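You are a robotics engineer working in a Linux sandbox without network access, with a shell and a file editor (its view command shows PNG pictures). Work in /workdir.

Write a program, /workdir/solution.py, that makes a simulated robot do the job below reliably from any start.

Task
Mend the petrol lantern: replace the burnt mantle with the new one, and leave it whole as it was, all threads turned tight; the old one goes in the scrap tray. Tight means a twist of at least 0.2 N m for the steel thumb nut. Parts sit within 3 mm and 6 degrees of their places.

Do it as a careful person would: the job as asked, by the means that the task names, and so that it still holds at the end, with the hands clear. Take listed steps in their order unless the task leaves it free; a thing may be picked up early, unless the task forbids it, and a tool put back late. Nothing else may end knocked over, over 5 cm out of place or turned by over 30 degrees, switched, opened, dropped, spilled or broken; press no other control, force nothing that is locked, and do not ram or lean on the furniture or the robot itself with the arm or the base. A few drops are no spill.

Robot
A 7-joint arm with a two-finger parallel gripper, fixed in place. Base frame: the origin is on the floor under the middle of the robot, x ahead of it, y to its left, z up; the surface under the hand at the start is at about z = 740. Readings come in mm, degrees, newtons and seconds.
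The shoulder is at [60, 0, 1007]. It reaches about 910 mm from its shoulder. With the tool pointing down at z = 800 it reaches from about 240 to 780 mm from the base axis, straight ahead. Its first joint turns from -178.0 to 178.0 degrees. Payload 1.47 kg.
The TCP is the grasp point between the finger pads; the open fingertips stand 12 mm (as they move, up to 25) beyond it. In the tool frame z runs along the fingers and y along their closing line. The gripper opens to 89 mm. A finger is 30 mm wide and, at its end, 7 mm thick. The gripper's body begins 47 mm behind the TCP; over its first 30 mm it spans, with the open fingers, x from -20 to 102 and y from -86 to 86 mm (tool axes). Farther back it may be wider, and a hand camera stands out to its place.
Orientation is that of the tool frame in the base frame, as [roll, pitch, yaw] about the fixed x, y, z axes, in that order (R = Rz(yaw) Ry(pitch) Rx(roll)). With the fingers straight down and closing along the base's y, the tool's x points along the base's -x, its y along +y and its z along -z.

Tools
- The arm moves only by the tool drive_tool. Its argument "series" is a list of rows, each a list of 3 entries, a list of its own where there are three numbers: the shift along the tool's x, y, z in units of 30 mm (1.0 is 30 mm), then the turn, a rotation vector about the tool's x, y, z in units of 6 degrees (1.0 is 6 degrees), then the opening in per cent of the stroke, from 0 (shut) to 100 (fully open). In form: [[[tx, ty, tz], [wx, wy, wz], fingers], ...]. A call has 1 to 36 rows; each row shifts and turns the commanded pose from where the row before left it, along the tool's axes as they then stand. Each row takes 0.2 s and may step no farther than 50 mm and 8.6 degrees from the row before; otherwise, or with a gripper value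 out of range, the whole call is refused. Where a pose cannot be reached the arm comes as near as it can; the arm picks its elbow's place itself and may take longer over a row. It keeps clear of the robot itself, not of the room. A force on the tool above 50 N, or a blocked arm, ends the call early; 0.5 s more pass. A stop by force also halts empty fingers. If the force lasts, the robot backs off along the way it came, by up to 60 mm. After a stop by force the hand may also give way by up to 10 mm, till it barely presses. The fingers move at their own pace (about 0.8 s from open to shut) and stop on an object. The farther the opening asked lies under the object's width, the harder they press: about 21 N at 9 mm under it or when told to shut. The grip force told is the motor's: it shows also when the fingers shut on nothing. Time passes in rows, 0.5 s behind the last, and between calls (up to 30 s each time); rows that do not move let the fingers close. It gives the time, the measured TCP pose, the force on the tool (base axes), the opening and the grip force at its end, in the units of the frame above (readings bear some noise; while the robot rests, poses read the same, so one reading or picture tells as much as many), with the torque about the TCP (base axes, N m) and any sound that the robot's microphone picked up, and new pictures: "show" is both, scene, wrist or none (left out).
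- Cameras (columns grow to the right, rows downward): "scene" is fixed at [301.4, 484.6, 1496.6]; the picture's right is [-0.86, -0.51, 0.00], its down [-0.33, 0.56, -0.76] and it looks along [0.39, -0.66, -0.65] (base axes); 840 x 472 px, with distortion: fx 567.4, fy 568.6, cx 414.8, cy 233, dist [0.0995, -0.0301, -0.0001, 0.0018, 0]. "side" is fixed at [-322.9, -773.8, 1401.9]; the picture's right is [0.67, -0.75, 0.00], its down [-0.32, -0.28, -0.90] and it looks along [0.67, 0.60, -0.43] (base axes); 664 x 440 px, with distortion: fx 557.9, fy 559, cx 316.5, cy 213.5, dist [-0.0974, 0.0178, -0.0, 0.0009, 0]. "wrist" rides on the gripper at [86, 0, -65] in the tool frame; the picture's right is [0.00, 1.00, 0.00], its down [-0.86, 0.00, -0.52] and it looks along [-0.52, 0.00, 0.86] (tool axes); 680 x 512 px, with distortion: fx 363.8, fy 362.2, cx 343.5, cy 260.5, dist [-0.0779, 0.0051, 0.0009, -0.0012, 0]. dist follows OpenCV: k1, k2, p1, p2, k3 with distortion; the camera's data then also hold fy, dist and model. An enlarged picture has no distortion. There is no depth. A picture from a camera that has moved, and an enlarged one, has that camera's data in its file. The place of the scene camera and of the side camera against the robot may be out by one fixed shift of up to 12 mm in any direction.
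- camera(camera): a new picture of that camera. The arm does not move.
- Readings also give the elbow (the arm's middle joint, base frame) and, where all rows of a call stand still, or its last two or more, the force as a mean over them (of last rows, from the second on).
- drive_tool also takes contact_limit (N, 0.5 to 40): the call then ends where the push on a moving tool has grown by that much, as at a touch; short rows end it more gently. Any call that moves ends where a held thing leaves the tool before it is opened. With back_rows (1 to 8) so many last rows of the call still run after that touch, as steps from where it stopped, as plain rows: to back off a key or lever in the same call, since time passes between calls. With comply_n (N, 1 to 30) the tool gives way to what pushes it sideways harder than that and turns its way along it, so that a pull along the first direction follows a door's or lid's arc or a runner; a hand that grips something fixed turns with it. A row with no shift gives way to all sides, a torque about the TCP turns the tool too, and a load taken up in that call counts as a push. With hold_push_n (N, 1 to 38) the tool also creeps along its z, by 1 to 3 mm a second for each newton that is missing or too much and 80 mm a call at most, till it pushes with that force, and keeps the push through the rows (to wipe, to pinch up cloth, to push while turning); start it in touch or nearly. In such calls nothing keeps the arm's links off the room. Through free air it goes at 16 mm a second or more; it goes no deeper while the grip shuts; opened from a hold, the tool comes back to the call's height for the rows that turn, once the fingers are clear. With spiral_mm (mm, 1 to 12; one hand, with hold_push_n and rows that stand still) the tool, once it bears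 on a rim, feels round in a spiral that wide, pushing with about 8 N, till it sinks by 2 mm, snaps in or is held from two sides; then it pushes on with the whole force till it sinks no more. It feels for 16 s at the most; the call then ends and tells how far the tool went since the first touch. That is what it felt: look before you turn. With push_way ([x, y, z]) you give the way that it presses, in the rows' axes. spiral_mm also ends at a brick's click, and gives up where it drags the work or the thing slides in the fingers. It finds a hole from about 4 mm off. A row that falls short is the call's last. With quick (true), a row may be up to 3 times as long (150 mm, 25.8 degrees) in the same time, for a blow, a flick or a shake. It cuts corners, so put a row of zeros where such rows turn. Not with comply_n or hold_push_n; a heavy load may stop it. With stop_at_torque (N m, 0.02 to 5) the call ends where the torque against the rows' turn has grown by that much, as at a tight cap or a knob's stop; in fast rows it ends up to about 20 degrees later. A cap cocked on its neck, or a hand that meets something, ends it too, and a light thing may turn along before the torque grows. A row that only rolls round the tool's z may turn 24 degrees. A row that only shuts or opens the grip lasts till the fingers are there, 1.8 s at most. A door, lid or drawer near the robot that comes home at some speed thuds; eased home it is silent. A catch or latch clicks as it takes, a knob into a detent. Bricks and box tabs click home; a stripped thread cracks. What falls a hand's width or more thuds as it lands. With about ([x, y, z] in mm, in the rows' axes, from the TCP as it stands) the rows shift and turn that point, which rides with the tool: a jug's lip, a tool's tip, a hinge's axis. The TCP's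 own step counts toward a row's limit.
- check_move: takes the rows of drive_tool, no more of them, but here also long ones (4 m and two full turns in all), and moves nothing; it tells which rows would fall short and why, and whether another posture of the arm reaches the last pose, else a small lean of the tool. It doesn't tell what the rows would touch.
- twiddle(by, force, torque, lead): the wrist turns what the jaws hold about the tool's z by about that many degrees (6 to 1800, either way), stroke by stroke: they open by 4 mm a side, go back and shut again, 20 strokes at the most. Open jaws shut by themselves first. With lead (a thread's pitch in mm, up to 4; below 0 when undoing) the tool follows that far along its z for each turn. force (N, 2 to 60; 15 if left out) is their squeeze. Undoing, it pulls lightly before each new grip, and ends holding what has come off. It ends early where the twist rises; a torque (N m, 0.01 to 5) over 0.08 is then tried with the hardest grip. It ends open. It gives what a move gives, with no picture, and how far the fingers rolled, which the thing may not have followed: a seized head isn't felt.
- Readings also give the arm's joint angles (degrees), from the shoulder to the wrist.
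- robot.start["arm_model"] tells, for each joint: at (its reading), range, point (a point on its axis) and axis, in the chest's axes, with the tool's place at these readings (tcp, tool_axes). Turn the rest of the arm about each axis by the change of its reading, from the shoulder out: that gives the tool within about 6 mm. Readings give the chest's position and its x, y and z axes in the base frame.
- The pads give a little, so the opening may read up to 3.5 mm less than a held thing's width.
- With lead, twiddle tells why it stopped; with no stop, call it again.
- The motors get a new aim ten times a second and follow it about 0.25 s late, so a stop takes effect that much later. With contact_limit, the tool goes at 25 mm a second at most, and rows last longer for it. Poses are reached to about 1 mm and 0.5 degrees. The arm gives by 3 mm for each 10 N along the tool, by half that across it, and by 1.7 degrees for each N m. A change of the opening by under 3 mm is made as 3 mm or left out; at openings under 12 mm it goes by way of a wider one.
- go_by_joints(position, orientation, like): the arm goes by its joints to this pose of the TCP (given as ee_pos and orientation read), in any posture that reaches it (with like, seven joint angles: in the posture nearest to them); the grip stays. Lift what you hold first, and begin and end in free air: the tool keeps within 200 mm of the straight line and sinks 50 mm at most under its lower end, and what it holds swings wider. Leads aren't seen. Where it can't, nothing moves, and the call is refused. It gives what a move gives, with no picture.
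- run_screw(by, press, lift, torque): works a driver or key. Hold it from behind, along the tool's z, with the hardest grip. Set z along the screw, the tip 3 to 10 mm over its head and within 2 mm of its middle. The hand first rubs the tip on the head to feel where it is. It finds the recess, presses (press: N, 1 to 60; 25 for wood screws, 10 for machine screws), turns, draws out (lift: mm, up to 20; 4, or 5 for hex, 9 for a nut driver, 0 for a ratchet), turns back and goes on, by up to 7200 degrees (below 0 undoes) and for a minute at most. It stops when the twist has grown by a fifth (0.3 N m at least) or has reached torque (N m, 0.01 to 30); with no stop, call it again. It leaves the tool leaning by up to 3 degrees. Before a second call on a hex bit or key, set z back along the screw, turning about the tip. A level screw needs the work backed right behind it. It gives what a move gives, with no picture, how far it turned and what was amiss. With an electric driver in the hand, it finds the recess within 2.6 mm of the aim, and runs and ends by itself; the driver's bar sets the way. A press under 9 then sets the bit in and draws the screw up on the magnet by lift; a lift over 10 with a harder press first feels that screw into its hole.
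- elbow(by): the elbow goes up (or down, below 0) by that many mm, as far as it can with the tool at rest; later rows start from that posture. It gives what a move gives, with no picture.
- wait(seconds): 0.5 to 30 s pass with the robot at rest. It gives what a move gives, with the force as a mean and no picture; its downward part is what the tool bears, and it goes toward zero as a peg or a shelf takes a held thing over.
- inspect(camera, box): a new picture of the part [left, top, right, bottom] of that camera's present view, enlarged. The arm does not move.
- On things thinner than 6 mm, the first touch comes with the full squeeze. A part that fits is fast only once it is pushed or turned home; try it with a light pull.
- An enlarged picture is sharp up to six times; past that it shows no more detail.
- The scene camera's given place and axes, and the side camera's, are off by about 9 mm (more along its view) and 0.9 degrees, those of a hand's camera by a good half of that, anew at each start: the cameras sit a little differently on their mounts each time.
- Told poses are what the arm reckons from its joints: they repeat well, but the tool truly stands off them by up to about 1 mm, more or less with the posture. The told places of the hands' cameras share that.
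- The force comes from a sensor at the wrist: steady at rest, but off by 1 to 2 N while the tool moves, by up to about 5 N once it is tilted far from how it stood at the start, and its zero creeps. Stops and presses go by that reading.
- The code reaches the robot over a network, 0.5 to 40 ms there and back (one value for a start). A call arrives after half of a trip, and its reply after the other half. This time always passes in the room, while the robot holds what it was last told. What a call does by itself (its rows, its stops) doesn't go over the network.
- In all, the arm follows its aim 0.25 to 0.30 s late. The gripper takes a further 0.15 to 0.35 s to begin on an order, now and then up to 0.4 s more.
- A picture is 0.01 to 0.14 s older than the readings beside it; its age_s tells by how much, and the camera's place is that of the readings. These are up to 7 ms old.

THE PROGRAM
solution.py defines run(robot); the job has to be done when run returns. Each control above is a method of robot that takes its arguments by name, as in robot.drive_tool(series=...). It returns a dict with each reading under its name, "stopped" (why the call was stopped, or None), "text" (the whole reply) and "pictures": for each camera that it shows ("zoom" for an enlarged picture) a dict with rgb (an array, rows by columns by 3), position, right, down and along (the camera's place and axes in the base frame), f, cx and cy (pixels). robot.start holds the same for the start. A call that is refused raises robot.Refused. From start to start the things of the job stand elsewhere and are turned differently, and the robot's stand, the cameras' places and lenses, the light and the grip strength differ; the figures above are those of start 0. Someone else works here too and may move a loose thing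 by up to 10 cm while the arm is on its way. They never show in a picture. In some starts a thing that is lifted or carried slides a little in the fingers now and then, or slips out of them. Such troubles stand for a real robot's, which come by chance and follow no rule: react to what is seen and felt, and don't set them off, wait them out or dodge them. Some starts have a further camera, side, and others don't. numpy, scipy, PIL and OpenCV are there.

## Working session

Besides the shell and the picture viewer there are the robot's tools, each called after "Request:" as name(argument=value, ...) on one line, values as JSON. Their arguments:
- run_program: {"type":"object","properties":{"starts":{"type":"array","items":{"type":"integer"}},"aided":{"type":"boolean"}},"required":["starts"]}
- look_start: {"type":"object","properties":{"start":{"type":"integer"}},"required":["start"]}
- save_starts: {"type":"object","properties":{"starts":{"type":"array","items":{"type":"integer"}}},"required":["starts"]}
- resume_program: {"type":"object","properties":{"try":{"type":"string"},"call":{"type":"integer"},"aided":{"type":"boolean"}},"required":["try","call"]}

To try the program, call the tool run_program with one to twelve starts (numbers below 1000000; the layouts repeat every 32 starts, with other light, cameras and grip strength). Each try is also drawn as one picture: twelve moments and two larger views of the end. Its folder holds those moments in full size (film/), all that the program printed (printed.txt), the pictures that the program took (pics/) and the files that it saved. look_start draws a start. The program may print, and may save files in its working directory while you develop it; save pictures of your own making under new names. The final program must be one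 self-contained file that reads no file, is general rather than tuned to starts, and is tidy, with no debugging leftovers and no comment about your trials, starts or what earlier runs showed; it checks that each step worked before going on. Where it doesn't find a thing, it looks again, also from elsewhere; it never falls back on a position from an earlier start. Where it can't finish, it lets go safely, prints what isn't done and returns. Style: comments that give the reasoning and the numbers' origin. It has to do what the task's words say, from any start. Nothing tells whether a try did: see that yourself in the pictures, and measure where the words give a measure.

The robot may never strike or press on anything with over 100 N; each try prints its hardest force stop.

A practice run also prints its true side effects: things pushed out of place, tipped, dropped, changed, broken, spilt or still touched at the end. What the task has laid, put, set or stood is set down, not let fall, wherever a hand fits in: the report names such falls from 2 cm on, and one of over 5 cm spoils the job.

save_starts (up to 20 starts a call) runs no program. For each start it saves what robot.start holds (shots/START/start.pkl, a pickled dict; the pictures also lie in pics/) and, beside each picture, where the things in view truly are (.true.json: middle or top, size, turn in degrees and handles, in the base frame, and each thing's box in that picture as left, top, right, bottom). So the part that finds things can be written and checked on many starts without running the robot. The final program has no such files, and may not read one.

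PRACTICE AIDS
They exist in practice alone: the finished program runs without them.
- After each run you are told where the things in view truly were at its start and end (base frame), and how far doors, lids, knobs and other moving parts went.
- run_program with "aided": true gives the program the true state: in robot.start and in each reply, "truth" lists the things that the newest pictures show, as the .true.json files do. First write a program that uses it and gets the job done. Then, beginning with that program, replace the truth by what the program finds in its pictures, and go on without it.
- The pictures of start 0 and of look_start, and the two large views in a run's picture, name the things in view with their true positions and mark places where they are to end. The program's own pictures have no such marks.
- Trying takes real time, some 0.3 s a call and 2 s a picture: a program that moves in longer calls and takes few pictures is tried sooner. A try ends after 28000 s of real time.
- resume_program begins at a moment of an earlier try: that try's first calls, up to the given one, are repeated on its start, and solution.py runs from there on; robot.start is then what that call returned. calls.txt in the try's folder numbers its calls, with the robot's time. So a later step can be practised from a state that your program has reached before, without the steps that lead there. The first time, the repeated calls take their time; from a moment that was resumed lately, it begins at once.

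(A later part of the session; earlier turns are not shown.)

View /workdir/view/a.png

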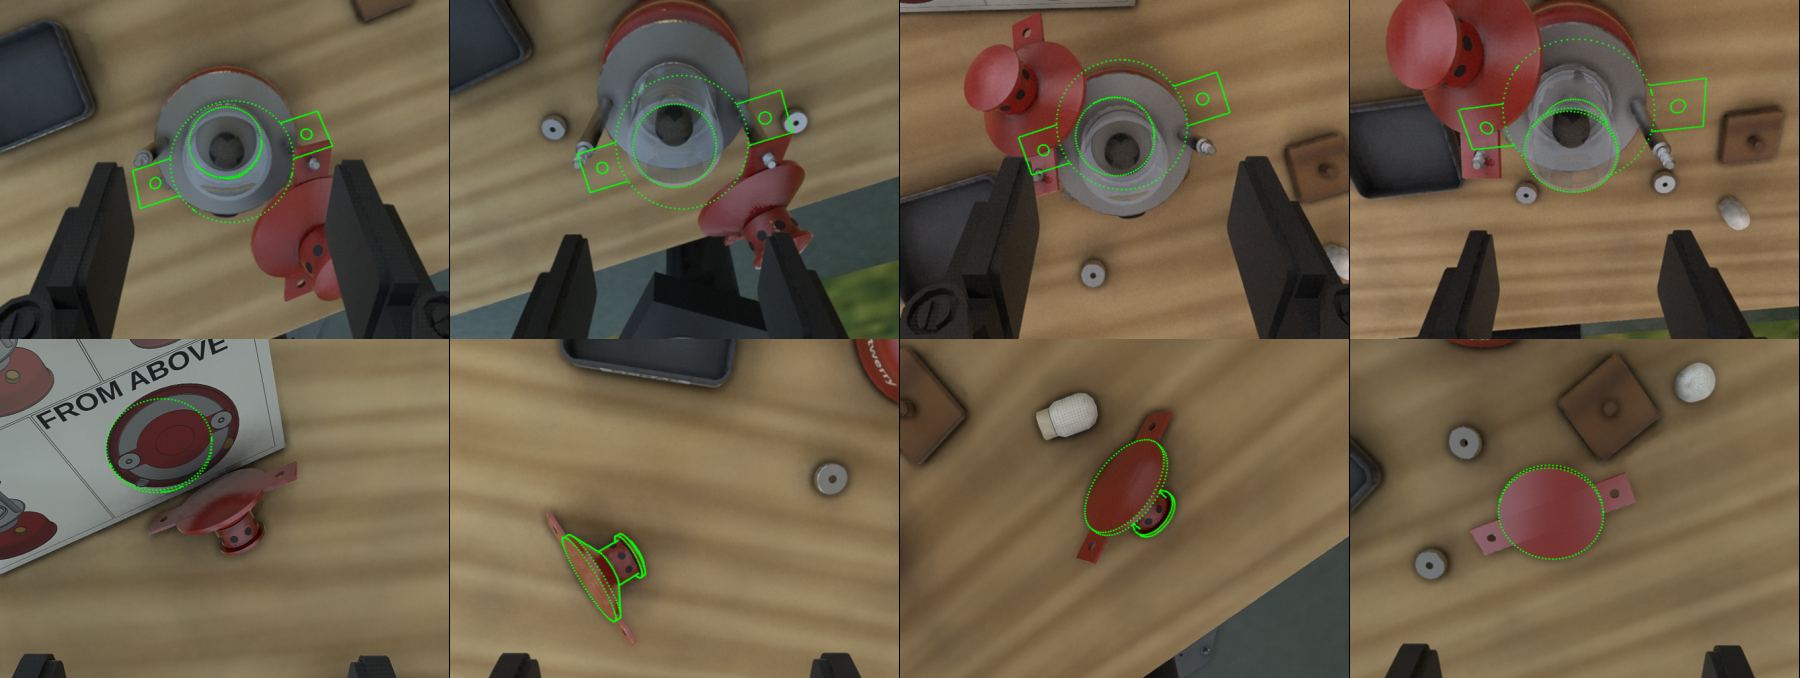

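```bash
cd /workdir && ls src dev runs | head -100 && wc -l src/* && cat src/a_basics.py src/b_shapes.py src/c_vision.py
```

```text
dev:
arm2.py
build.sh
drop.sh
e1.py
e10.py
e11.py
e2.py
e3.py
e4.py
e5.py
e6.py
e7.py
e8.py
e9.py
ed.py
hooks.py
lib0.py
lib1.py
mont.py
mounts.pkl
obs.pkl
ortho.py
ov.py
pp.sh
prof.py
rec.sh
src_021
stress.py
strokes.py
sumry.py
t1.py
t10.py
t11.py
t12.py
t13.py
t14.py
t15.py
t16.py
t2.py
t3.py
t4.py
t5.py
t6.py
t7.py
t8.py
t9.py
tq.py
vis.py

runs:
003_start0
004_start0
005_start0
006_start0
007_start0
008_start0
009_start0
010_start0
011_start0
012_start0
012_start5
012_start9
013_start0
014_start13
014_start14
014_start2
015_start32
015_start33
015_start35
015_start36
015_start37
015_start39
015_start40
015_start41
015_start42
015_start43
015_start50
015_start57
016_start0
016_start3
016_start5
017_start0
017_start3
017_start5
017_start7
018_start5
019_start1
019_start13
019_start14
019_start18
019_start2
019_start22
019_start24
019_start25
019_start30
019_start37
019_start43
019_start8
020_start1
  109 src/a_basics.py
  108 src/b_shapes.py
  242 src/c_vision.py
  186 src/d_hand.py
  100 src/e_table.py
  877 src/f_job.py
 1622 total
import itertools
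from dataclasses import dataclass

import cv2
import numpy as np
from scipy.optimize import least_squares
from scipy.spatial.transform import Rotation

# Lengths are in mm, angles in degrees, forces in N, all in the robot's base frame.
TABLE = 740.0                              # height of the table top, as given
SHOULDER = np.array([60.0, 0.0, 1007.0])   # as given; the first joint's axis runs through it
UP = np.array([0.0, 0.0, 1.0])
STROKE = 88.8                              # the jaws' reading when fully open


class Trouble(Exception):
    """A step that did not work and cannot be made good."""


def turn(vector):
    return Rotation.from_rotvec(vector, degrees=True).as_matrix()


def turn_of(matrix):
    return Rotation.from_matrix(matrix).as_rotvec(degrees=True)


def swing_onto(a, b):
    """The least turn that takes the direction a to b."""
    return Rotation.align_vectors([b], [a])[0].as_matrix()


def wrap(angle, span=360):
    return (angle + span / 2) % span - span / 2


def length(v):
    return np.linalg.norm(v, axis=-1)


def unit(v):
    return v / np.maximum(length(v), 1e-9)[..., None]


def way(angle):
    """The level direction with that heading."""
    a = np.radians(angle)
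    return np.stack([np.cos(a), np.sin(a), 0 * a], -1)


def heading(v):
    return np.degrees(np.arctan2(v[..., 1], v[..., 0]))


def azimuth(p):
    return heading(p - SHOULDER)


def radius(p):
    return length((p - SHOULDER)[..., :2])


def apart(p, q):
    """Distance as seen from above."""
    return length((p - q)[..., :2])


def at_height(p, z):
    return np.array([p[0], p[1], z])


def polar(r, angle, z):
    return at_height(SHOULDER + r * way(angle), z)


def tool(yaw, tilt=0):
    """Fingers down, camera towards yaw; tilt swings the fingers that way and the camera up."""
    return turn(yaw * UP) @ np.diag([1.0, -1.0, -1.0]) @ turn([0, tilt, 0])


def tool_yaw(rot):
    return heading(rot[:, 1]) + 90


class Pose:
    """A place and an orientation; a part's z axis is its axis of turning."""

    def __init__(self, pos, rot=np.eye(3)):
        self.pos, self.rot = np.array(pos, float), rot

    def __matmul__(self, other):
        return Pose(self.apply(other.pos), self.rot @ other.rot)

    def apply(self, points):
        return self.pos + points @ self.rot.T

    def inverse(self):
        return Pose(-self.pos @ self.rot, self.rot.T)

    def shifted(self, by):
        return Pose(self.pos + by, self.rot)

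    @property
    def yaw(self):
        return heading(self.rot[:, 0])

    @property
    def lean(self):
        return np.degrees(np.arccos(np.clip(self.rot[2, 2], -1, 1)))


# ---------------------------------------------------------------- the parts' shapes

class Shape:
    """Turned bodies and straight edges; tells which edges a camera would see.

    A body is (x offset, profile, indices of sharp corners); a profile lists (radius, height)
    from the bottom up.
    """

    def __init__(self, bodies, lines=(), glass=False):
        self.bodies = [(np.array([x, 0.0, 0.0]), np.array(p, float), s) for x, p, s in bodies]
        self.lines = np.array(lines, float).reshape(-1, 2, 3)
        self.glass = glass

    def edges(self, eye, spacing):
        """Points on the visible edges and the edges' directions, in the part's frame."""
        points, tangents = [], []

        def add_line(a, b):
            n = max(1, int(length(b - a) / spacing))
            points.append(a + (np.arange(n)[:, None] + 0.5) / n * (b - a))
            tangents.append(np.tile(unit(b - a), (n, 1)))

        for middle, profile, sharp in self.bodies:
            e = eye - middle
            normals = np.diff(profile, axis=0)[:, ::-1] * [1, -1]
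            for i, (r, z) in enumerate(profile):
                if r == 0:
                    continue
                angles = np.linspace(0, 360, int(np.clip(6.3 * r / spacing, 16, 90)), endpoint=False)
                out = way(angles)
                facing = [(out @ e - r) * nr + (e[2] - z) * nz > 0
                          for nr, nz in normals[max(i - 1, 0):i + 1]]
                shown = facing[0] | facing[-1] | self.glass if i in sharp else facing[0] ^ facing[-1]
                points.append(middle + r * out[shown] + z * UP)
                tangents.append(way(angles[shown] + 90))
            # A cone's outline is made of the two lines along which its face is seen edge on.
            for a, b, (nr, nz) in zip(profile, profile[1:], normals):
                cos = (a[0] - nz * (e[2] - a[1]) / nr) / max(length(e[:2]), 1e-6) if nr else 2
                if abs(cos) < 1:
                    for out in way(heading(e) + np.degrees(np.arccos(cos)) * np.array([-1, 1])):
                        add_line(middle + a[0] * out + a[1] * UP, middle + b[0] * out + b[1] * UP)
        for a, b in self.lines:
            add_line(a, b)
        points, tangents = np.vstack(points), np.vstack(tangents)
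        seen = np.ones(len(points), bool) if self.glass else ~self.hides(points, eye)
        return points[seen], tangents[seen]

    def hides(self, points, eye):
        """Whether the way from each point to the eye leads through one of the bodies."""
        steps = np.r_[1:12:1.5, 12:150:3]
        ray = points[:, None] + unit(eye - points)[:, None] * steps[:, None]
        hidden = np.zeros(len(points), bool)
        for middle, profile, _ in self.bodies:
            wall = np.interp(ray[..., 2], profile[:, 1], profile[:, 0], left=0, right=0)
            hidden |= (apart(ray, middle) < wall - 0.3).any(1)
        return hidden


def ear(side, z):
    corners = [(side * x, y, z) for x, y in ((39, -13), (66, -13), (66, 13), (39, 13))]
    return list(zip(corners, corners[1:]))


def raised(profile, by):
    return [(r, z + by) for r, z in profile]


# The sizes were measured in close-ups of the parts. Each part's origin is the middle of its
# foot. The lantern's x axis runs through its two posts, which end in M6 studs.
POST_X, PLATE_Z, BURNER_Z, HOOD_Z, NUT_Z, STUD_Z = 53.0, 105, 119, 189, 192, 206
NUT_BODY = [(3.3, 0), (6.75, 0), (6.75, 7), (12.5, 7.5), (12.5, 17.3), (11.9, 18),
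            (3.3, 18)], (0, 1, 3, 4, 5, 6)
HOOD_BODY = [(41, 0), (41, 4.4), (16.8, 19), (16.8, 40), (21, 40), (21, 43.2), (14, 46.5),
             (0, 48)], (1, 2, 5)
MANTLE_BODY = [(10.5, 0), (10.5, 10.4), (13, 15.3), (13, 36), (11, 41.8), (6.3, 45), (0, 46)], (0, 1)
EAR_HOLE = [(3.7, 3), (3.6, 3)], (1,)
PLATE = [(59.8, 101), (59.8, PLATE_Z), (0, PLATE_Z)], (1,)
RING = [(33.4, PLATE_Z), (33.4, 112), (30, 112)], (1, 2)
PIN = [(10.9, PLATE_Z), (10.9, 117.7), (10, BURNER_Z), (5.4, BURNER_Z), (5.4, 139.3), (4, 141),
       (0, 141)], (1, 4, 5)
POST = [(5.5, PLATE_Z), (5.5, 187.3), (4, HOOD_Z), (0, HOOD_Z)], (1, 2)
STUD = [(3, NUT_Z), (3, 204.4), (2, STUD_Z), (0, STUD_Z)], (2,)

NUT = Shape([(0, *NUT_BODY)])
HOOD = Shape([(0, *HOOD_BODY), (-POST_X, *EAR_HOLE), (POST_X, *EAR_HOLE)], ear(-1, 3) + ear(1, 3))
TIPPED_HOOD = Shape([(0, [(0, 0)] + HOOD_BODY[0], (1, 2, 3, 5, 6))])  # its ears may stand any way
GLOBE = Shape([(0, [(29, 0), (29, 82), (26, 82)], (0, 1, 2))], glass=True)
MANTLE = Shape([(0, *MANTLE_BODY)])


def lantern_shape(hood, nut_sides, mantle):
    """The lantern as it looks with these parts on it; the glass is too faint to count."""
    bodies, lines = [(0, *PLATE)], []
    for side in (-1, 1):
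        bodies.append((side * POST_X, raised(NUT_BODY[0], NUT_Z), NUT_BODY[1]) if side in nut_sides
                      else (side * POST_X, *STUD))
        if hood:
            lines += ear(side, NUT_Z)
        else:
            bodies.append((side * POST_X, *POST))
    if hood:
        bodies.append((0, raised(HOOD_BODY[0], HOOD_Z), HOOD_BODY[1]))
    else:
        bodies += [(0, *RING), (0, raised(MANTLE_BODY[0], BURNER_Z), ()) if mantle else (0, *PIN)]
    return Shape(bodies, lines)


# ---------------------------------------------------------------- finding edges of known shapes

class Picture:
    """One picture with its camera; camera is the pose of the axes right, down and along."""

    def __init__(self, data, camera=None, wood=0.0):
        self.rgb = data["rgb"]
        self.camera = camera or Pose(data["position"], np.c_[data["right"], data["down"], data["along"]])
        self.focal = np.array([data["f"], data.get("fy", data["f"])])
        self.centre = np.array([data["cx"], data["cy"]])
        self.dist = data.get("dist", np.zeros(5))
        self.size = np.array(self.rgb.shape[1::-1])
        # In logarithms an edge is as strong in the shade as in the light; 12 damps the grain.
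        self.log = np.log(self.rgb.astype(np.float32) + 12)
        self.covered = np.zeros(self.rgb.shape[:2], np.uint8)
        self.wood = wood

    def tints(self):
        """Redness, warmth and lightness of each pixel, less those of the table's wood."""
        r, g, b = np.moveaxis(cv2.GaussianBlur(self.log, (0, 0), 1.0), 2, 0)
        # With the weight 0.6, wood and grey both have a redness of zero.
        return np.dstack([r - g - 0.6 * (g - b), r - b, (r + g + b) / 3]) - self.wood

    def project(self, points):
        d = (points - self.camera.pos) @ self.camera.rot
        depth = np.maximum(d[..., 2], 1e-3)
        x, y = d[..., 0] / depth, d[..., 1] / depth
        k1, k2, p1, p2 = self.dist[:4]
        r2 = np.minimum(x * x + y * y, 2)  # the lens formula folds back far outside the picture
        gain = 1 + k1 * r2 + k2 * r2 * r2
        bent = np.stack([x * gain + 2 * p1 * x * y + p2 * (r2 + 2 * x * x) * (r2 < 2),
                         y * gain + 2 * p2 * x * y + p1 * (r2 + 2 * y * y) * (r2 < 2)], -1)
        return np.clip(self.centre + self.focal * bent, -9999, 9999)

    def scale(self, point):
        """Pixels per mm at that point."""
        return self.focal[0] / max((point - self.camera.pos) @ self.camera.rot[:, 2], 30)

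    def fill(self, mask, points):
        """Mark what lies behind the convex body with these corners."""
        cv2.fillConvexPoly(mask, cv2.convexHull(self.project(points).astype(np.int32)), 1)

    def cover(self, points):
        self.fill(self.covered, points)

    def beyond(self, shape, pose):
        """How far each pixel lies outside the shape's outline, in mm."""
        inside = np.zeros_like(self.covered)
        for middle, profile, _ in shape.bodies:
            for a, b in zip(profile, profile[1:]):
                self.fill(inside, pose.apply(middle + np.vstack([ring(*a), ring(*b)])))
        for corners in shape.lines.reshape(-1, 6, 3):  # an ear is drawn by three lines
            self.fill(inside, pose.apply(corners))
        return cv2.distanceTransform(1 - inside, cv2.DIST_L2, 3) / self.scale(pose.pos)

    def lookup(self, image, uv):
        """The image's values at those pixels, and whether each of them is in sight."""
        i = np.clip(np.rint(uv).astype(int), 0, self.size - 1)
        seen = ((uv > 1) & (uv < self.size - 2)).all(-1) & (self.covered[i[..., 1], i[..., 0]] == 0)
        return image[i[..., 1], i[..., 0]], seen

    def gradient(self, blur):
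        smooth = cv2.GaussianBlur(self.log, (0, 0), blur)
        return (cv2.Sobel(smooth, cv2.CV_32F, 1, 0) * (blur / 8),
                cv2.Sobel(smooth, cv2.CV_32F, 0, 1) * (blur / 8))

    def edges(self, shape, pose, spacing):
        """The shape's edge points in its own frame, and their normals in the picture."""
        points, tangents = shape.edges(pose.inverse().apply(self.camera.pos), spacing)
        uv = self.project(pose.apply(points))
        along = unit(self.project(pose.apply(points + 0.1 * tangents)) - uv)
        # Edges that fall together in the picture count only once.
        cells = np.round(uv / (0.7 * spacing * self.scale(pose.pos)))
        single = np.unique(cells @ [1, 1e5], return_index=True)[1]
        return points[single], along[single, ::-1] * [1, -1]

    def contrast(self, shape, pose):
        """The share of other colours than wood inside the shape's outline, less that just outside."""
        beyond, other, seen = self.beyond(shape, pose), is_other(self.tints()), self.covered == 0
        inner, outer = other[seen & (beyond == 0)], other[seen & (beyond > 1) & (beyond < 7)]
        return max(inner.mean() - outer.mean(), 0) if len(inner) and len(outer) else 0


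# A step of 10 % in brightness or colour gives a gradient of about this much (see gradient).
FAINT = 0.03


def sweep(picture, shape, poses, shifts, step):
    """Try each pose at each shift; return the score and the pose of the best match.

    An edge point scores up to 1 where the picture's edge runs its way and down to -1 where it
    runs across, so that clutter averages out.
    """
    gx, gy = picture.gradient(max(1.0, 0.6 * step * picture.scale(poses[0].pos)))
    xx, yy, xy = (gx * gx).sum(2), (gy * gy).sum(2), (gx * gy).sum(2)
    field = ((xx - yy) + 2j * xy) / (xx + yy + FAINT ** 2)
    best = (-1.0, poses[0])
    for pose in poses:
        # The outline changes with the direction of view, so it is renewed every 40 mm.
        tiles = np.round(shifts / 40)
        for tile in np.unique(tiles, axis=0):
            group = shifts[(tiles == tile).all(1)]
            points, normals = picture.edges(shape, pose.shifted(group.mean(0)), max(step, 1.5))
            value, seen = picture.lookup(field, picture.project(pose.apply(points) + group[:, None]))
            match = (value * (normals[:, 0] - 1j * normals[:, 1]) ** 2).real * seen
            score = match.sum(1) / np.maximum(seen.sum(1), 0.7 * len(points) + 1)
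            if score.max() > best[0]:
                best = (score.max(), pose.shifted(group[score.argmax()]))
    return best


def grid(reach, step, a=np.array([1.0, 0, 0]), b=np.array([0, 1.0, 0])):
    """Shifts that cover a disc in the plane of a and b."""
    ticks = step * np.arange(-int(reach / step), int(reach / step) + 1)
    u, v = [m.ravel() for m in np.meshgrid(ticks, ticks)]
    keep = np.hypot(u, v) <= reach + step / 2
    return u[keep, None] * a + v[keep, None] * b


def refine(picture, shape, pose, freedom, frame=np.eye(3), reaches=(1.5, 1.0, 0.6, 0.4, 0.4)):
    """Pull the shape's edges onto the picture's. Returns the share that fits and the pose.

    freedom tells how far the part may be expected to differ from pose, along and about the axes
    of frame; reaches, how far an edge is looked for in each round.
    """
    freedom = np.array(freedom, float)
    scale = picture.scale(pose.pos)
    gx, gy = picture.gradient(1.2)

    def moved(q):
        q = q * freedom
        return Pose(pose.pos + frame @ q[:3], turn(frame @ q[3:]) @ pose.rot)

    q, share = np.zeros(6), 0.0
    for reach in reaches:
        points, normals = picture.edges(shape, moved(q), 1.0)
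        uv = picture.project(moved(q).apply(points))
        seen = picture.lookup(gx, uv)[1]
        if seen.sum() < 20:
            return 0.0, pose
        points, normals, uv = points[seen], normals[seen], uv[seen]
        span = max(reach * scale, 2.0)
        offsets = np.linspace(-span, span, 17)
        line = (uv[:, None] + normals[:, None] * offsets[:, None]).astype(np.float32)
        a, b = (cv2.remap(g, line, None, cv2.INTER_LINEAR) for g in (gx, gy))
        nx, ny = normals[:, None, None, 0], normals[:, None, None, 1]
        across, along = length(a * nx + b * ny), length(a * ny - b * nx)
        peak = (across[:, 1:-1] >= across[:, :-2]) & (across[:, 1:-1] > across[:, 2:])
        peak &= (across > np.maximum(2 * along, FAINT / 2))[:, 1:-1]
        merit = peak * np.sqrt(across[:, 1:-1]) * np.exp(-(offsets[1:-1] / span) ** 2)
        i, k = np.arange(len(uv)), merit.argmax(1) + 1
        left, top, right = across[i, k - 1], across[i, k], across[i, k + 1]
        miss = offsets[k] + (right - left) / np.maximum(2 * top - left - right, 1e-9) * span / 16
        weight = peak.any(1) * top / (top + FAINT)
        slope = np.stack([((picture.project(moved(q + 0.01 * e).apply(points)) - uv) * normals).sum(1)
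                          for e in np.eye(6)], 1) / 0.01
        # Neighbouring points err together, so each counts as if it were only good to 0.6 mm.
        noise, change = max(0.6 * scale, 1.5), np.zeros(6)
        for _ in range(6):
            w = weight / (1 + ((miss - slope @ change) / (0.4 * span)) ** 2) ** 2 / noise ** 2
            change = np.linalg.solve(slope.T * w @ slope + np.eye(6), slope.T * w @ miss - q)
        q = q + change
        share = np.mean(peak.any(1) & (np.abs(miss - slope @ change) < max(0.3 * scale, 1.2)))
    return share, moved(q)


def match(picture, shape, poses, shifts, step, freedom, frame=np.eye(3)):
    """A sweep, finer ones round its result, and the final fit."""
    score, pose = sweep(picture, shape, poses, shifts, step)
    free = [axis for axis, f in zip(frame.T, freedom[:3]) if f >= 1][:2]
    while step > 0.8:
        step /= 2
        near = [sum(c * axis for c, axis in zip(cs, free))
                for cs in itertools.product(step * np.arange(-3, 4), repeat=len(free))]
        turns = [turn(sign * step * 1.5 * axis) for axis, f in zip(frame.T, freedom[3:]) if f >= 1
                 for sign in (-2, -1, 1, 2)]
        score, pose = sweep(picture, shape, [pose] + [Pose(pose.pos, t @ pose.rot) for t in turns],
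                            np.array(near), step)
    return refine(picture, shape, pose, freedom, frame)


# ---------------------------------------------------------------- finding things by colour

# Against the wood, the red paint has a redness of 0.6 to 0.8, the mantle a warmth of -0.4 and a
# lightness of 0.3 to 0.5, the tray -0.5 for both. The limits lie about half way.
def is_red(t):
    return t[..., 0] > 0.3


def is_grey(t):
    return (t[..., 1] < -0.2) & (t[..., 0] < 0.2)


def is_white(t):
    return is_grey(t) & (t[..., 2] > -0.15)


def is_dark(t):
    return is_grey(t) & (t[..., 2] < -0.25)


def is_other(t):
    return np.hypot(2 * t[..., 0], t[..., 1]) > 0.1  # even the faint glass has 0.15


def is_wood(t):
    return (np.abs(t[..., 0]) < 0.1) & (np.abs(t[..., 1]) < 0.2) & (t[..., 2] > -0.35)


def ring(r, z, n=16):
    return r * way(np.arange(n) * 360 / n) + z * UP


# What is expected at which points round a thing's foot.
LANTERN_COLOURS = [(np.vstack([ring(12, 234, 4), ring(30, 199, 8)]), is_red), (ring(64, 35), is_red),
                   (ring(115, 0), lambda t: ~is_red(t))]
TRAY_COLOURS = [(np.vstack([ring(20, 15, 6), ring(46, 22)]), is_dark), (ring(100, 15, 24), is_wood)]
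MANTLE_COLOURS = [(ring(5, 20, 5), is_white), (ring(42, 10), is_wood), (ring(38, 20), lambda t: ~is_white(t))]


def disc(around, reach):
    return at_height(around, TABLE) + grid(reach, 6)


def find_colours(pictures, pattern, places, least):
    """Those of the places, best first, at which the pattern scores at least that much."""
    score = np.ones(len(places))
    tints = [picture.tints() for picture in pictures]
    for points, test in pattern:
        hits = count = 0
        for picture, tint in zip(pictures, tints):
            value, seen = picture.lookup(tint, picture.project(places[:, None] + points))
            hits, count = hits + (test(value) & seen).sum(1), count + seen.sum(1)
        places, score = places[hits > 0], (score * hits / np.maximum(count, 0.6 * len(points)))[hits > 0]
    found = []
    while len(found) < 4 and len(score) and score.max() >= least:
        near = apart(places, places[score.argmax()]) < 70
        found.append(places[near & (score >= 0.9 * score.max())].mean(0))
        score[near] = 0
    return found
```

```bash
cd /workdir && cat src/d_hand.py src/e_table.py
```

```text
# ---------------------------------------------------------------- the arm and its hand

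class Dropped(Exception):
    """The part that was held has left the jaws."""


# A move by the joints may sink 50 under this height; the fingers still clear the leaflet then,
# and a held globe the studs.
TRANSIT = 1080.0
# From the arm model: the links between shoulder, elbow and wrist, the angles by which they
# differ from the axes of joints 3 and 5, and the TCP's place from the wrist.
UPPER_ARM, FOREARM, UPPER_CRANK, FORE_CRANK = 297.7, 351.2, 10.2, 12.7
WRIST_ALONG, WRIST_ASIDE = 247, 76
REACH = UPPER_ARM + FOREARM - 9  # the elbow stays a little bent


def angle_between(a, b, axis):
    return np.degrees(np.arctan2((np.cross(a, b) * axis).sum(-1), (a * b).sum(-1)))


def posture(pos, rot):
    """The wrist's place and the joint angles of the plain posture: elbow up, joint 3 at zero."""
    z = rot[..., 2]
    hinge = way(azimuth(pos) + 90)  # the axis of joint 6, which depends on the wrist's place in turn
    for _ in range(5):
        hinge = unit(hinge - (hinge * z).sum(-1)[..., None] * z)
        wrist = pos - WRIST_ALONG * z - WRIST_ASIDE * np.cross(z, hinge)
        cos = (length(wrist - SHOULDER) ** 2 - UPPER_ARM ** 2 - FOREARM ** 2) / (2 * UPPER_ARM * FOREARM)
        bend = np.arccos(np.clip(cos, -1, 1))
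        upper = (np.arctan2(radius(wrist), wrist[..., 2] - SHOULDER[2])
                 - np.arctan2(FOREARM * np.sin(bend), UPPER_ARM + FOREARM * np.cos(bend)))
        slope = (upper + bend + np.radians(FORE_CRANK))[..., None]
        forearm, left = np.sin(slope) * way(azimuth(wrist)) + np.cos(slope) * UP, way(azimuth(wrist) + 90)
        hinge = np.cross(forearm, z)
        hinge = unit(hinge * np.where((hinge * left).sum(-1) < 0, -1, 1)[..., None] + 1e-3 * left)
    joints = [azimuth(wrist), np.degrees(upper) - UPPER_CRANK, 0 * bend,
              np.degrees(bend) + UPPER_CRANK + FORE_CRANK, angle_between(left, hinge, forearm),
              angle_between(forearm, z, hinge), angle_between(np.cross(z, hinge), rot[..., 0], z)]
    return wrist, np.stack(joints, -1)


def overhead(pos, rot):
    """The place at transit height over pos, drawn in as far as the reach demands."""
    high = pos + np.maximum(TRANSIT - pos[..., 2:], 0) * UP
    wrist = posture(high, rot)[0]
    allowed = np.sqrt(np.maximum((REACH - 5) ** 2 - (wrist[..., 2] - SHOULDER[2]) ** 2, 0))
    return high - np.maximum(radius(wrist) - allowed, 0)[..., None] * way(azimuth(wrist))


def box(xs, ys, zs):
    return np.array(list(itertools.product(xs, ys, zs)), float)


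class Hand:
    """Turns wanted poses into rows for drive_tool and takes the wrist camera's pictures."""

    def __init__(self, robot):
        self.robot = robot
        self.opening = STROKE
        self.load = None  # the part that is being carried
        self.wood = 0.0   # the table's tints in this camera
        self.read(robot.start)
        self.aim = self.pose  # the commanded pose, from which the next rows step
        self.lens = Picture(robot.start["pictures"]["wrist"])
        self.told_mount = self.mount = self.pose.inverse() @ self.lens.camera

    def read(self, reply):
        rot = Rotation.from_euler("xyz", reply["orientation"], degrees=True).as_matrix()
        self.pose = Pose(reply["ee_pos"], rot)
        self.last_joint = reply["joint angles"][6]
        self.width = reply["gripper_width"]
        self.twist = np.array(reply["moment"]) @ rot[:, 2]
        if self.opening > 0:
            self.idle_twist = self.twist  # the sensor's zero creeps

    def follow(self, reply, aim, limited=False):
        """Take in what a move tells. False if it ended early; only a limit may stop the arm."""
        self.read(reply)
        ended = reply["stopped"] or any(key.startswith("out of reach") for key in reply)
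        self.aim = self.pose if ended else aim
        slipped = "left the tool" in (reply["stopped"] or "")
        if self.load and (slipped or self.width < min(self.load.width, self.load.height) - 8):
            part, self.load = self.load, None
            part.pose = self.pose @ part.held
            raise Dropped
        if reply["stopped"] and not limited and not slipped:
            raise Trouble(f"the arm was stopped: {reply['stopped']}")
        return not ended

    def row(self, shift=(0, 0, 0), spin=(0, 0, 0)):
        return [[float(x) / 30 for x in shift], [float(x) / 6 for x in spin], 100 * self.opening / STROKE]

    def drive(self, rows, **limits):
        """Run the rows. True if they ended early."""
        for first in range(0, len(rows), 36):
            series, aim = rows[first:first + 36], self.aim
            for shift, spin, _ in series:
                aim = aim @ Pose(30 * np.array(shift), turn(6 * np.array(spin)))
            if not self.follow(self.robot.drive_tool(series=series, **limits), aim, bool(limits)):
                return True
        return False

    def rows_to(self, goal, step):
        """A straight move that turns the way round which the last joint (+-175) allows."""
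        here = self.aim
        swing = wrap(tool_yaw(goal.rot) - tool_yaw(here.rot))
        last_joint = self.last_joint + wrap(azimuth(goal.pos) - azimuth(here.pos)) - swing
        if abs(last_joint) > 168 and abs(swing) > 5:
            swing += 360 * np.sign(last_joint)
        lean = turn_of(here.rot.T @ turn(-swing * UP) @ goal.rot)
        shift = goal.pos - here.pos
        n = int(np.ceil(max(length(shift) / step, (abs(swing) + length(lean)) / 8, 1)))
        rots = [turn(swing * i / n * UP) @ here.rot @ turn(lean * i / n) for i in range(n + 1)]
        return [self.row(shift @ a / n, turn_of(a.T @ b)) for a, b in zip(rots, rots[1:])]

    def move(self, goal, step=40.0, then=(), **limits):
        stopped = self.drive(self.rows_to(goal, step) + [*then, self.row()], **limits)
        # Each move ends some 0.3 mm off by chance. Only a part of such a miss is taken for an
        # error in the reckoned aim; a large one means that the aim was lost.
        miss, askew = self.pose.pos - self.aim.pos, turn_of(self.aim.rot.T @ self.pose.rot)
        gain = 0.3 if length(miss) < 2 and length(askew) < 1.5 else 1
        self.aim = Pose(self.aim.pos + gain * miss, self.aim.rot @ turn(gain * askew))
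        return stopped

    def settle(self, goal, within=0.4):
        """The arm leaves out steps of under 1 mm, so a miss is mended by way of a hop of 2."""
        for _ in range(3):
            miss = (goal.pos - self.pose.pos) * [1, 1, 0.5]
            if length(miss) < within and length(turn_of(self.pose.rot.T @ goal.rot)) < 0.7:
                return
            self.move(goal.shifted(2 * UP), then=[self.row(-2 * UP @ goal.rot)])
        if length(goal.pos - self.pose.pos) > 4:
            raise Trouble("the arm does not reach a pose")

    def shift(self, by, step, **limits):
        n = max(1, int(np.ceil(length(by) / step)))
        return self.drive([self.row(by @ self.aim.rot / n)] * n + [self.row()], **limits)

    def roll(self, angle, step=24.0, **limits):
        """Turn about the tool's axis; above zero is clockwise as seen from above."""
        n = max(1, int(np.ceil(abs(angle) / step)))
        return self.drive([self.row(spin=(0, 0, angle / n))] * n, **limits)

    def grip(self, opening):
        self.opening = opening
        self.drive([self.row()])

    def rise(self):
        if self.pose.pos[2] < TRANSIT - 5:
            self.move(Pose(overhead(self.pose.pos, self.pose.rot), self.pose.rot))

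    def travel(self, goal):
        """Up, across and down again.

        Across it goes by the joints, into the plain posture: over long rows the elbow would
        drift aside until the first joint is at its end.
        """
        self.rise()
        top = Pose(overhead(goal.pos, goal.rot), goal.rot)
        angles = Rotation.from_matrix(top.rot).as_euler("xyz", degrees=True)
        try:
            self.follow(self.robot.go_by_joints(position=top.pos.tolist(), orientation=angles.tolist(),
                                                like=posture(top.pos, top.rot)[1].tolist()), top)
        except self.robot.Refused:
            self.move(top)
        if goal.pos[2] < TRANSIT:
            self.move(goal)

    def look(self, point=None, half=None):
        """The whole view, or an enlarged one that spans half to either side of the point."""
        camera = self.lens.camera = self.pose @ self.mount
        if point is None:
            data = self.robot.camera(camera="wrist")["pictures"]["wrist"]
        else:
            size = np.minimum(half * self.lens.scale(point) * np.array([1, 0.85]), self.lens.size / 2)
            middle = np.clip(self.lens.project(point), size, self.lens.size - size)
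            corners = [int(x) for x in np.r_[middle - size, middle + size]]
            data = self.robot.inspect(camera="wrist", box=corners)["pictures"]["zoom"]
        picture = Picture(data, camera, self.wood)
        for side in (-1, 1):  # each finger's tip, and the thicker part and the links behind it
            for thick, end in ((8, 26), (14, 9), (40, -14)):
                ys = side * (self.width / 2 + np.array([0, thick]))
                picture.cover(self.pose.apply(box((-16, 16), ys, (-45, end))))
        return picture


# ---------------------------------------------------------------- room on the table

def gap(beside, above):
    """Signed distance from an upright prism, given that from its side and from its top."""
    return np.hypot(np.maximum(beside, 0), np.maximum(above, 0)) + np.minimum(np.maximum(beside, above), 0)


FINGERTIP = box((-15, 15), [0], [25])  # its two corners in the tool frame


def hand_balls(opening):
    """The hand as balls (x, y, z, radius) in the tool frame; the fingertips come first."""
    y = opening / 2
    tips = [(x, s * (y + 4), 19, 6) for x in (-10, 10) for s in (-1, 1)]
    pairs = [(0, y + 7, -3, 14), (0, y + 22, -35, 22), (0, 28, -85, 40), (84, 20, -68, 24)]
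    middle = [(45, 0, -72, 25), (0, 0, -140, 45), (0, 0, -195, 45), (0, 0, -247, 55)]
    return np.array(tips + [(x, s * y, z, r) for x, y, z, r in pairs for s in (-1, 1)] + middle, float)


def back_off(rot):
    """The 50 mm from a grasp to the place where the hand waits and looks."""
    return 50 * unit(UP - rot[..., 2])


class Table:
    """A map of where the bare table top has been seen; all else counts as an obstacle."""

    CELL, HALF = 5, 700
    LOW, TALL = 32, 265  # the heights of the mantle's block and of the leaflet

    def __init__(self, middle):
        ticks = np.arange(-self.HALF, self.HALF + 1, self.CELL)
        self.middle = at_height(middle, TABLE)
        self.cells = self.middle + box(ticks, ticks, [0]).reshape(len(ticks), len(ticks), 3)
        self.bare = np.zeros(self.cells.shape[:2], bool)

    def add(self, picture):
        tint, seen = picture.lookup(picture.tints(), picture.project(self.cells))
        self.clear(seen & is_wood(tint))

    def clear_round(self, point, r):
        """Take a thing off the map that is known by its own shape and place."""
        self.clear(apart(self.cells, point) < r)

    def clear(self, cells):
        def distance(mask):
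            return self.CELL * cv2.distanceTransform((~mask).astype(np.uint8), cv2.DIST_L2, 5)

        self.bare |= cells
        blocked = distance(distance(self.bare) > 7) < 8  # without specks of grain
        # What is over 140 wide is not the tray or the block, but the leaflet or the table's end.
        # The leaflet stands behind the work; the table's near edge lies within 480 of the robot.
        wide = blocked & (distance(distance(~blocked) > 70) < 100)
        self.to_any, self.to_wide = distance(blocked), distance(wide)
        self.to_tall = distance(wide & (radius(self.cells) > 480))

    def at(self, field, points):
        i = np.rint((points - self.middle + self.HALF)[..., :2] / self.CELL).astype(int)
        i = np.clip(i, 0, len(field) - 1)
        return field[i[..., 0], i[..., 1]]

    def places(self, around, near, far, margin):
        """Places between near and far from around, at least margin from leaflet and table's end."""
        places = disc(around, far)
        return places[(apart(places, around) > near) & (self.at(self.to_wide, places) > margin)]

    def gaps(self, points, posts):
        """Distances to the nearest obstacle; posts are further ones, as (place, radius, height)."""
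        z = points[..., 2] - TABLE
        gaps = [gap(self.at(self.to_any, points), z - self.LOW),
                gap(self.at(self.to_tall, points), z - self.TALL)]
        return np.min(gaps + [gap(apart(points, p) - r, z - top) for p, r, top in posts], 0)

    def costs(self, poses, opening, posts):
        """How ill each tool pose and the way down to it suit; 0 is 25 mm of room all round."""
        pos, rot = np.array([p.pos for p in poses]), np.array([p.rot for p in poses])
        balls = hand_balls(opening)
        radii = np.r_[balls[:, 3], 60, 55, 55]
        wait = pos + back_off(rot)
        top = overhead(wait, rot)
        rooms, far = [], False
        for here in [pos] + [wait + (top - wait) * s for s in (0, 0.25, 0.5, 0.75)]:
            wrist, joints = posture(here, rot)
            forearm = [wrist + unit(SHOULDER - wrist) * s for s in (0, 70, 140)]
            centres = np.concatenate([here[:, None] + np.einsum("nij,bj->nbi", rot, balls[:, :3]),
                                      np.stack(forearm, 1)], 1)
            gaps = self.gaps(centres, posts)
            gaps[:, 4:] = np.minimum(gaps[:, 4:], centres[:, 4:, 2] - TABLE + 15)
            rooms.append(gaps - radii)
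            far = far | (length(wrist - SHOULDER) > REACH) | (radius(wrist) < 200)
            # The wrist's joints are to stay 25 and more off their stops.
            far = far | (np.abs(joints[:, 5] - 40) > 110) | (np.abs(joints[:, 6]) > 148)
        room = np.min(rooms, 0)
        ill = (np.maximum(25 - room, 0) ** 2 / 100 + 2 * np.maximum(-room, 0)).sum(1)
        # The last stretch ends at a touch, so there the fingers may try a gap that the coarse map
        # does not show. Nothing else may meet anything.
        rooms[0][:, :6] += 14
        return np.where(far | (np.min(rooms, (0, 2)) < -2), np.inf, ill)
```

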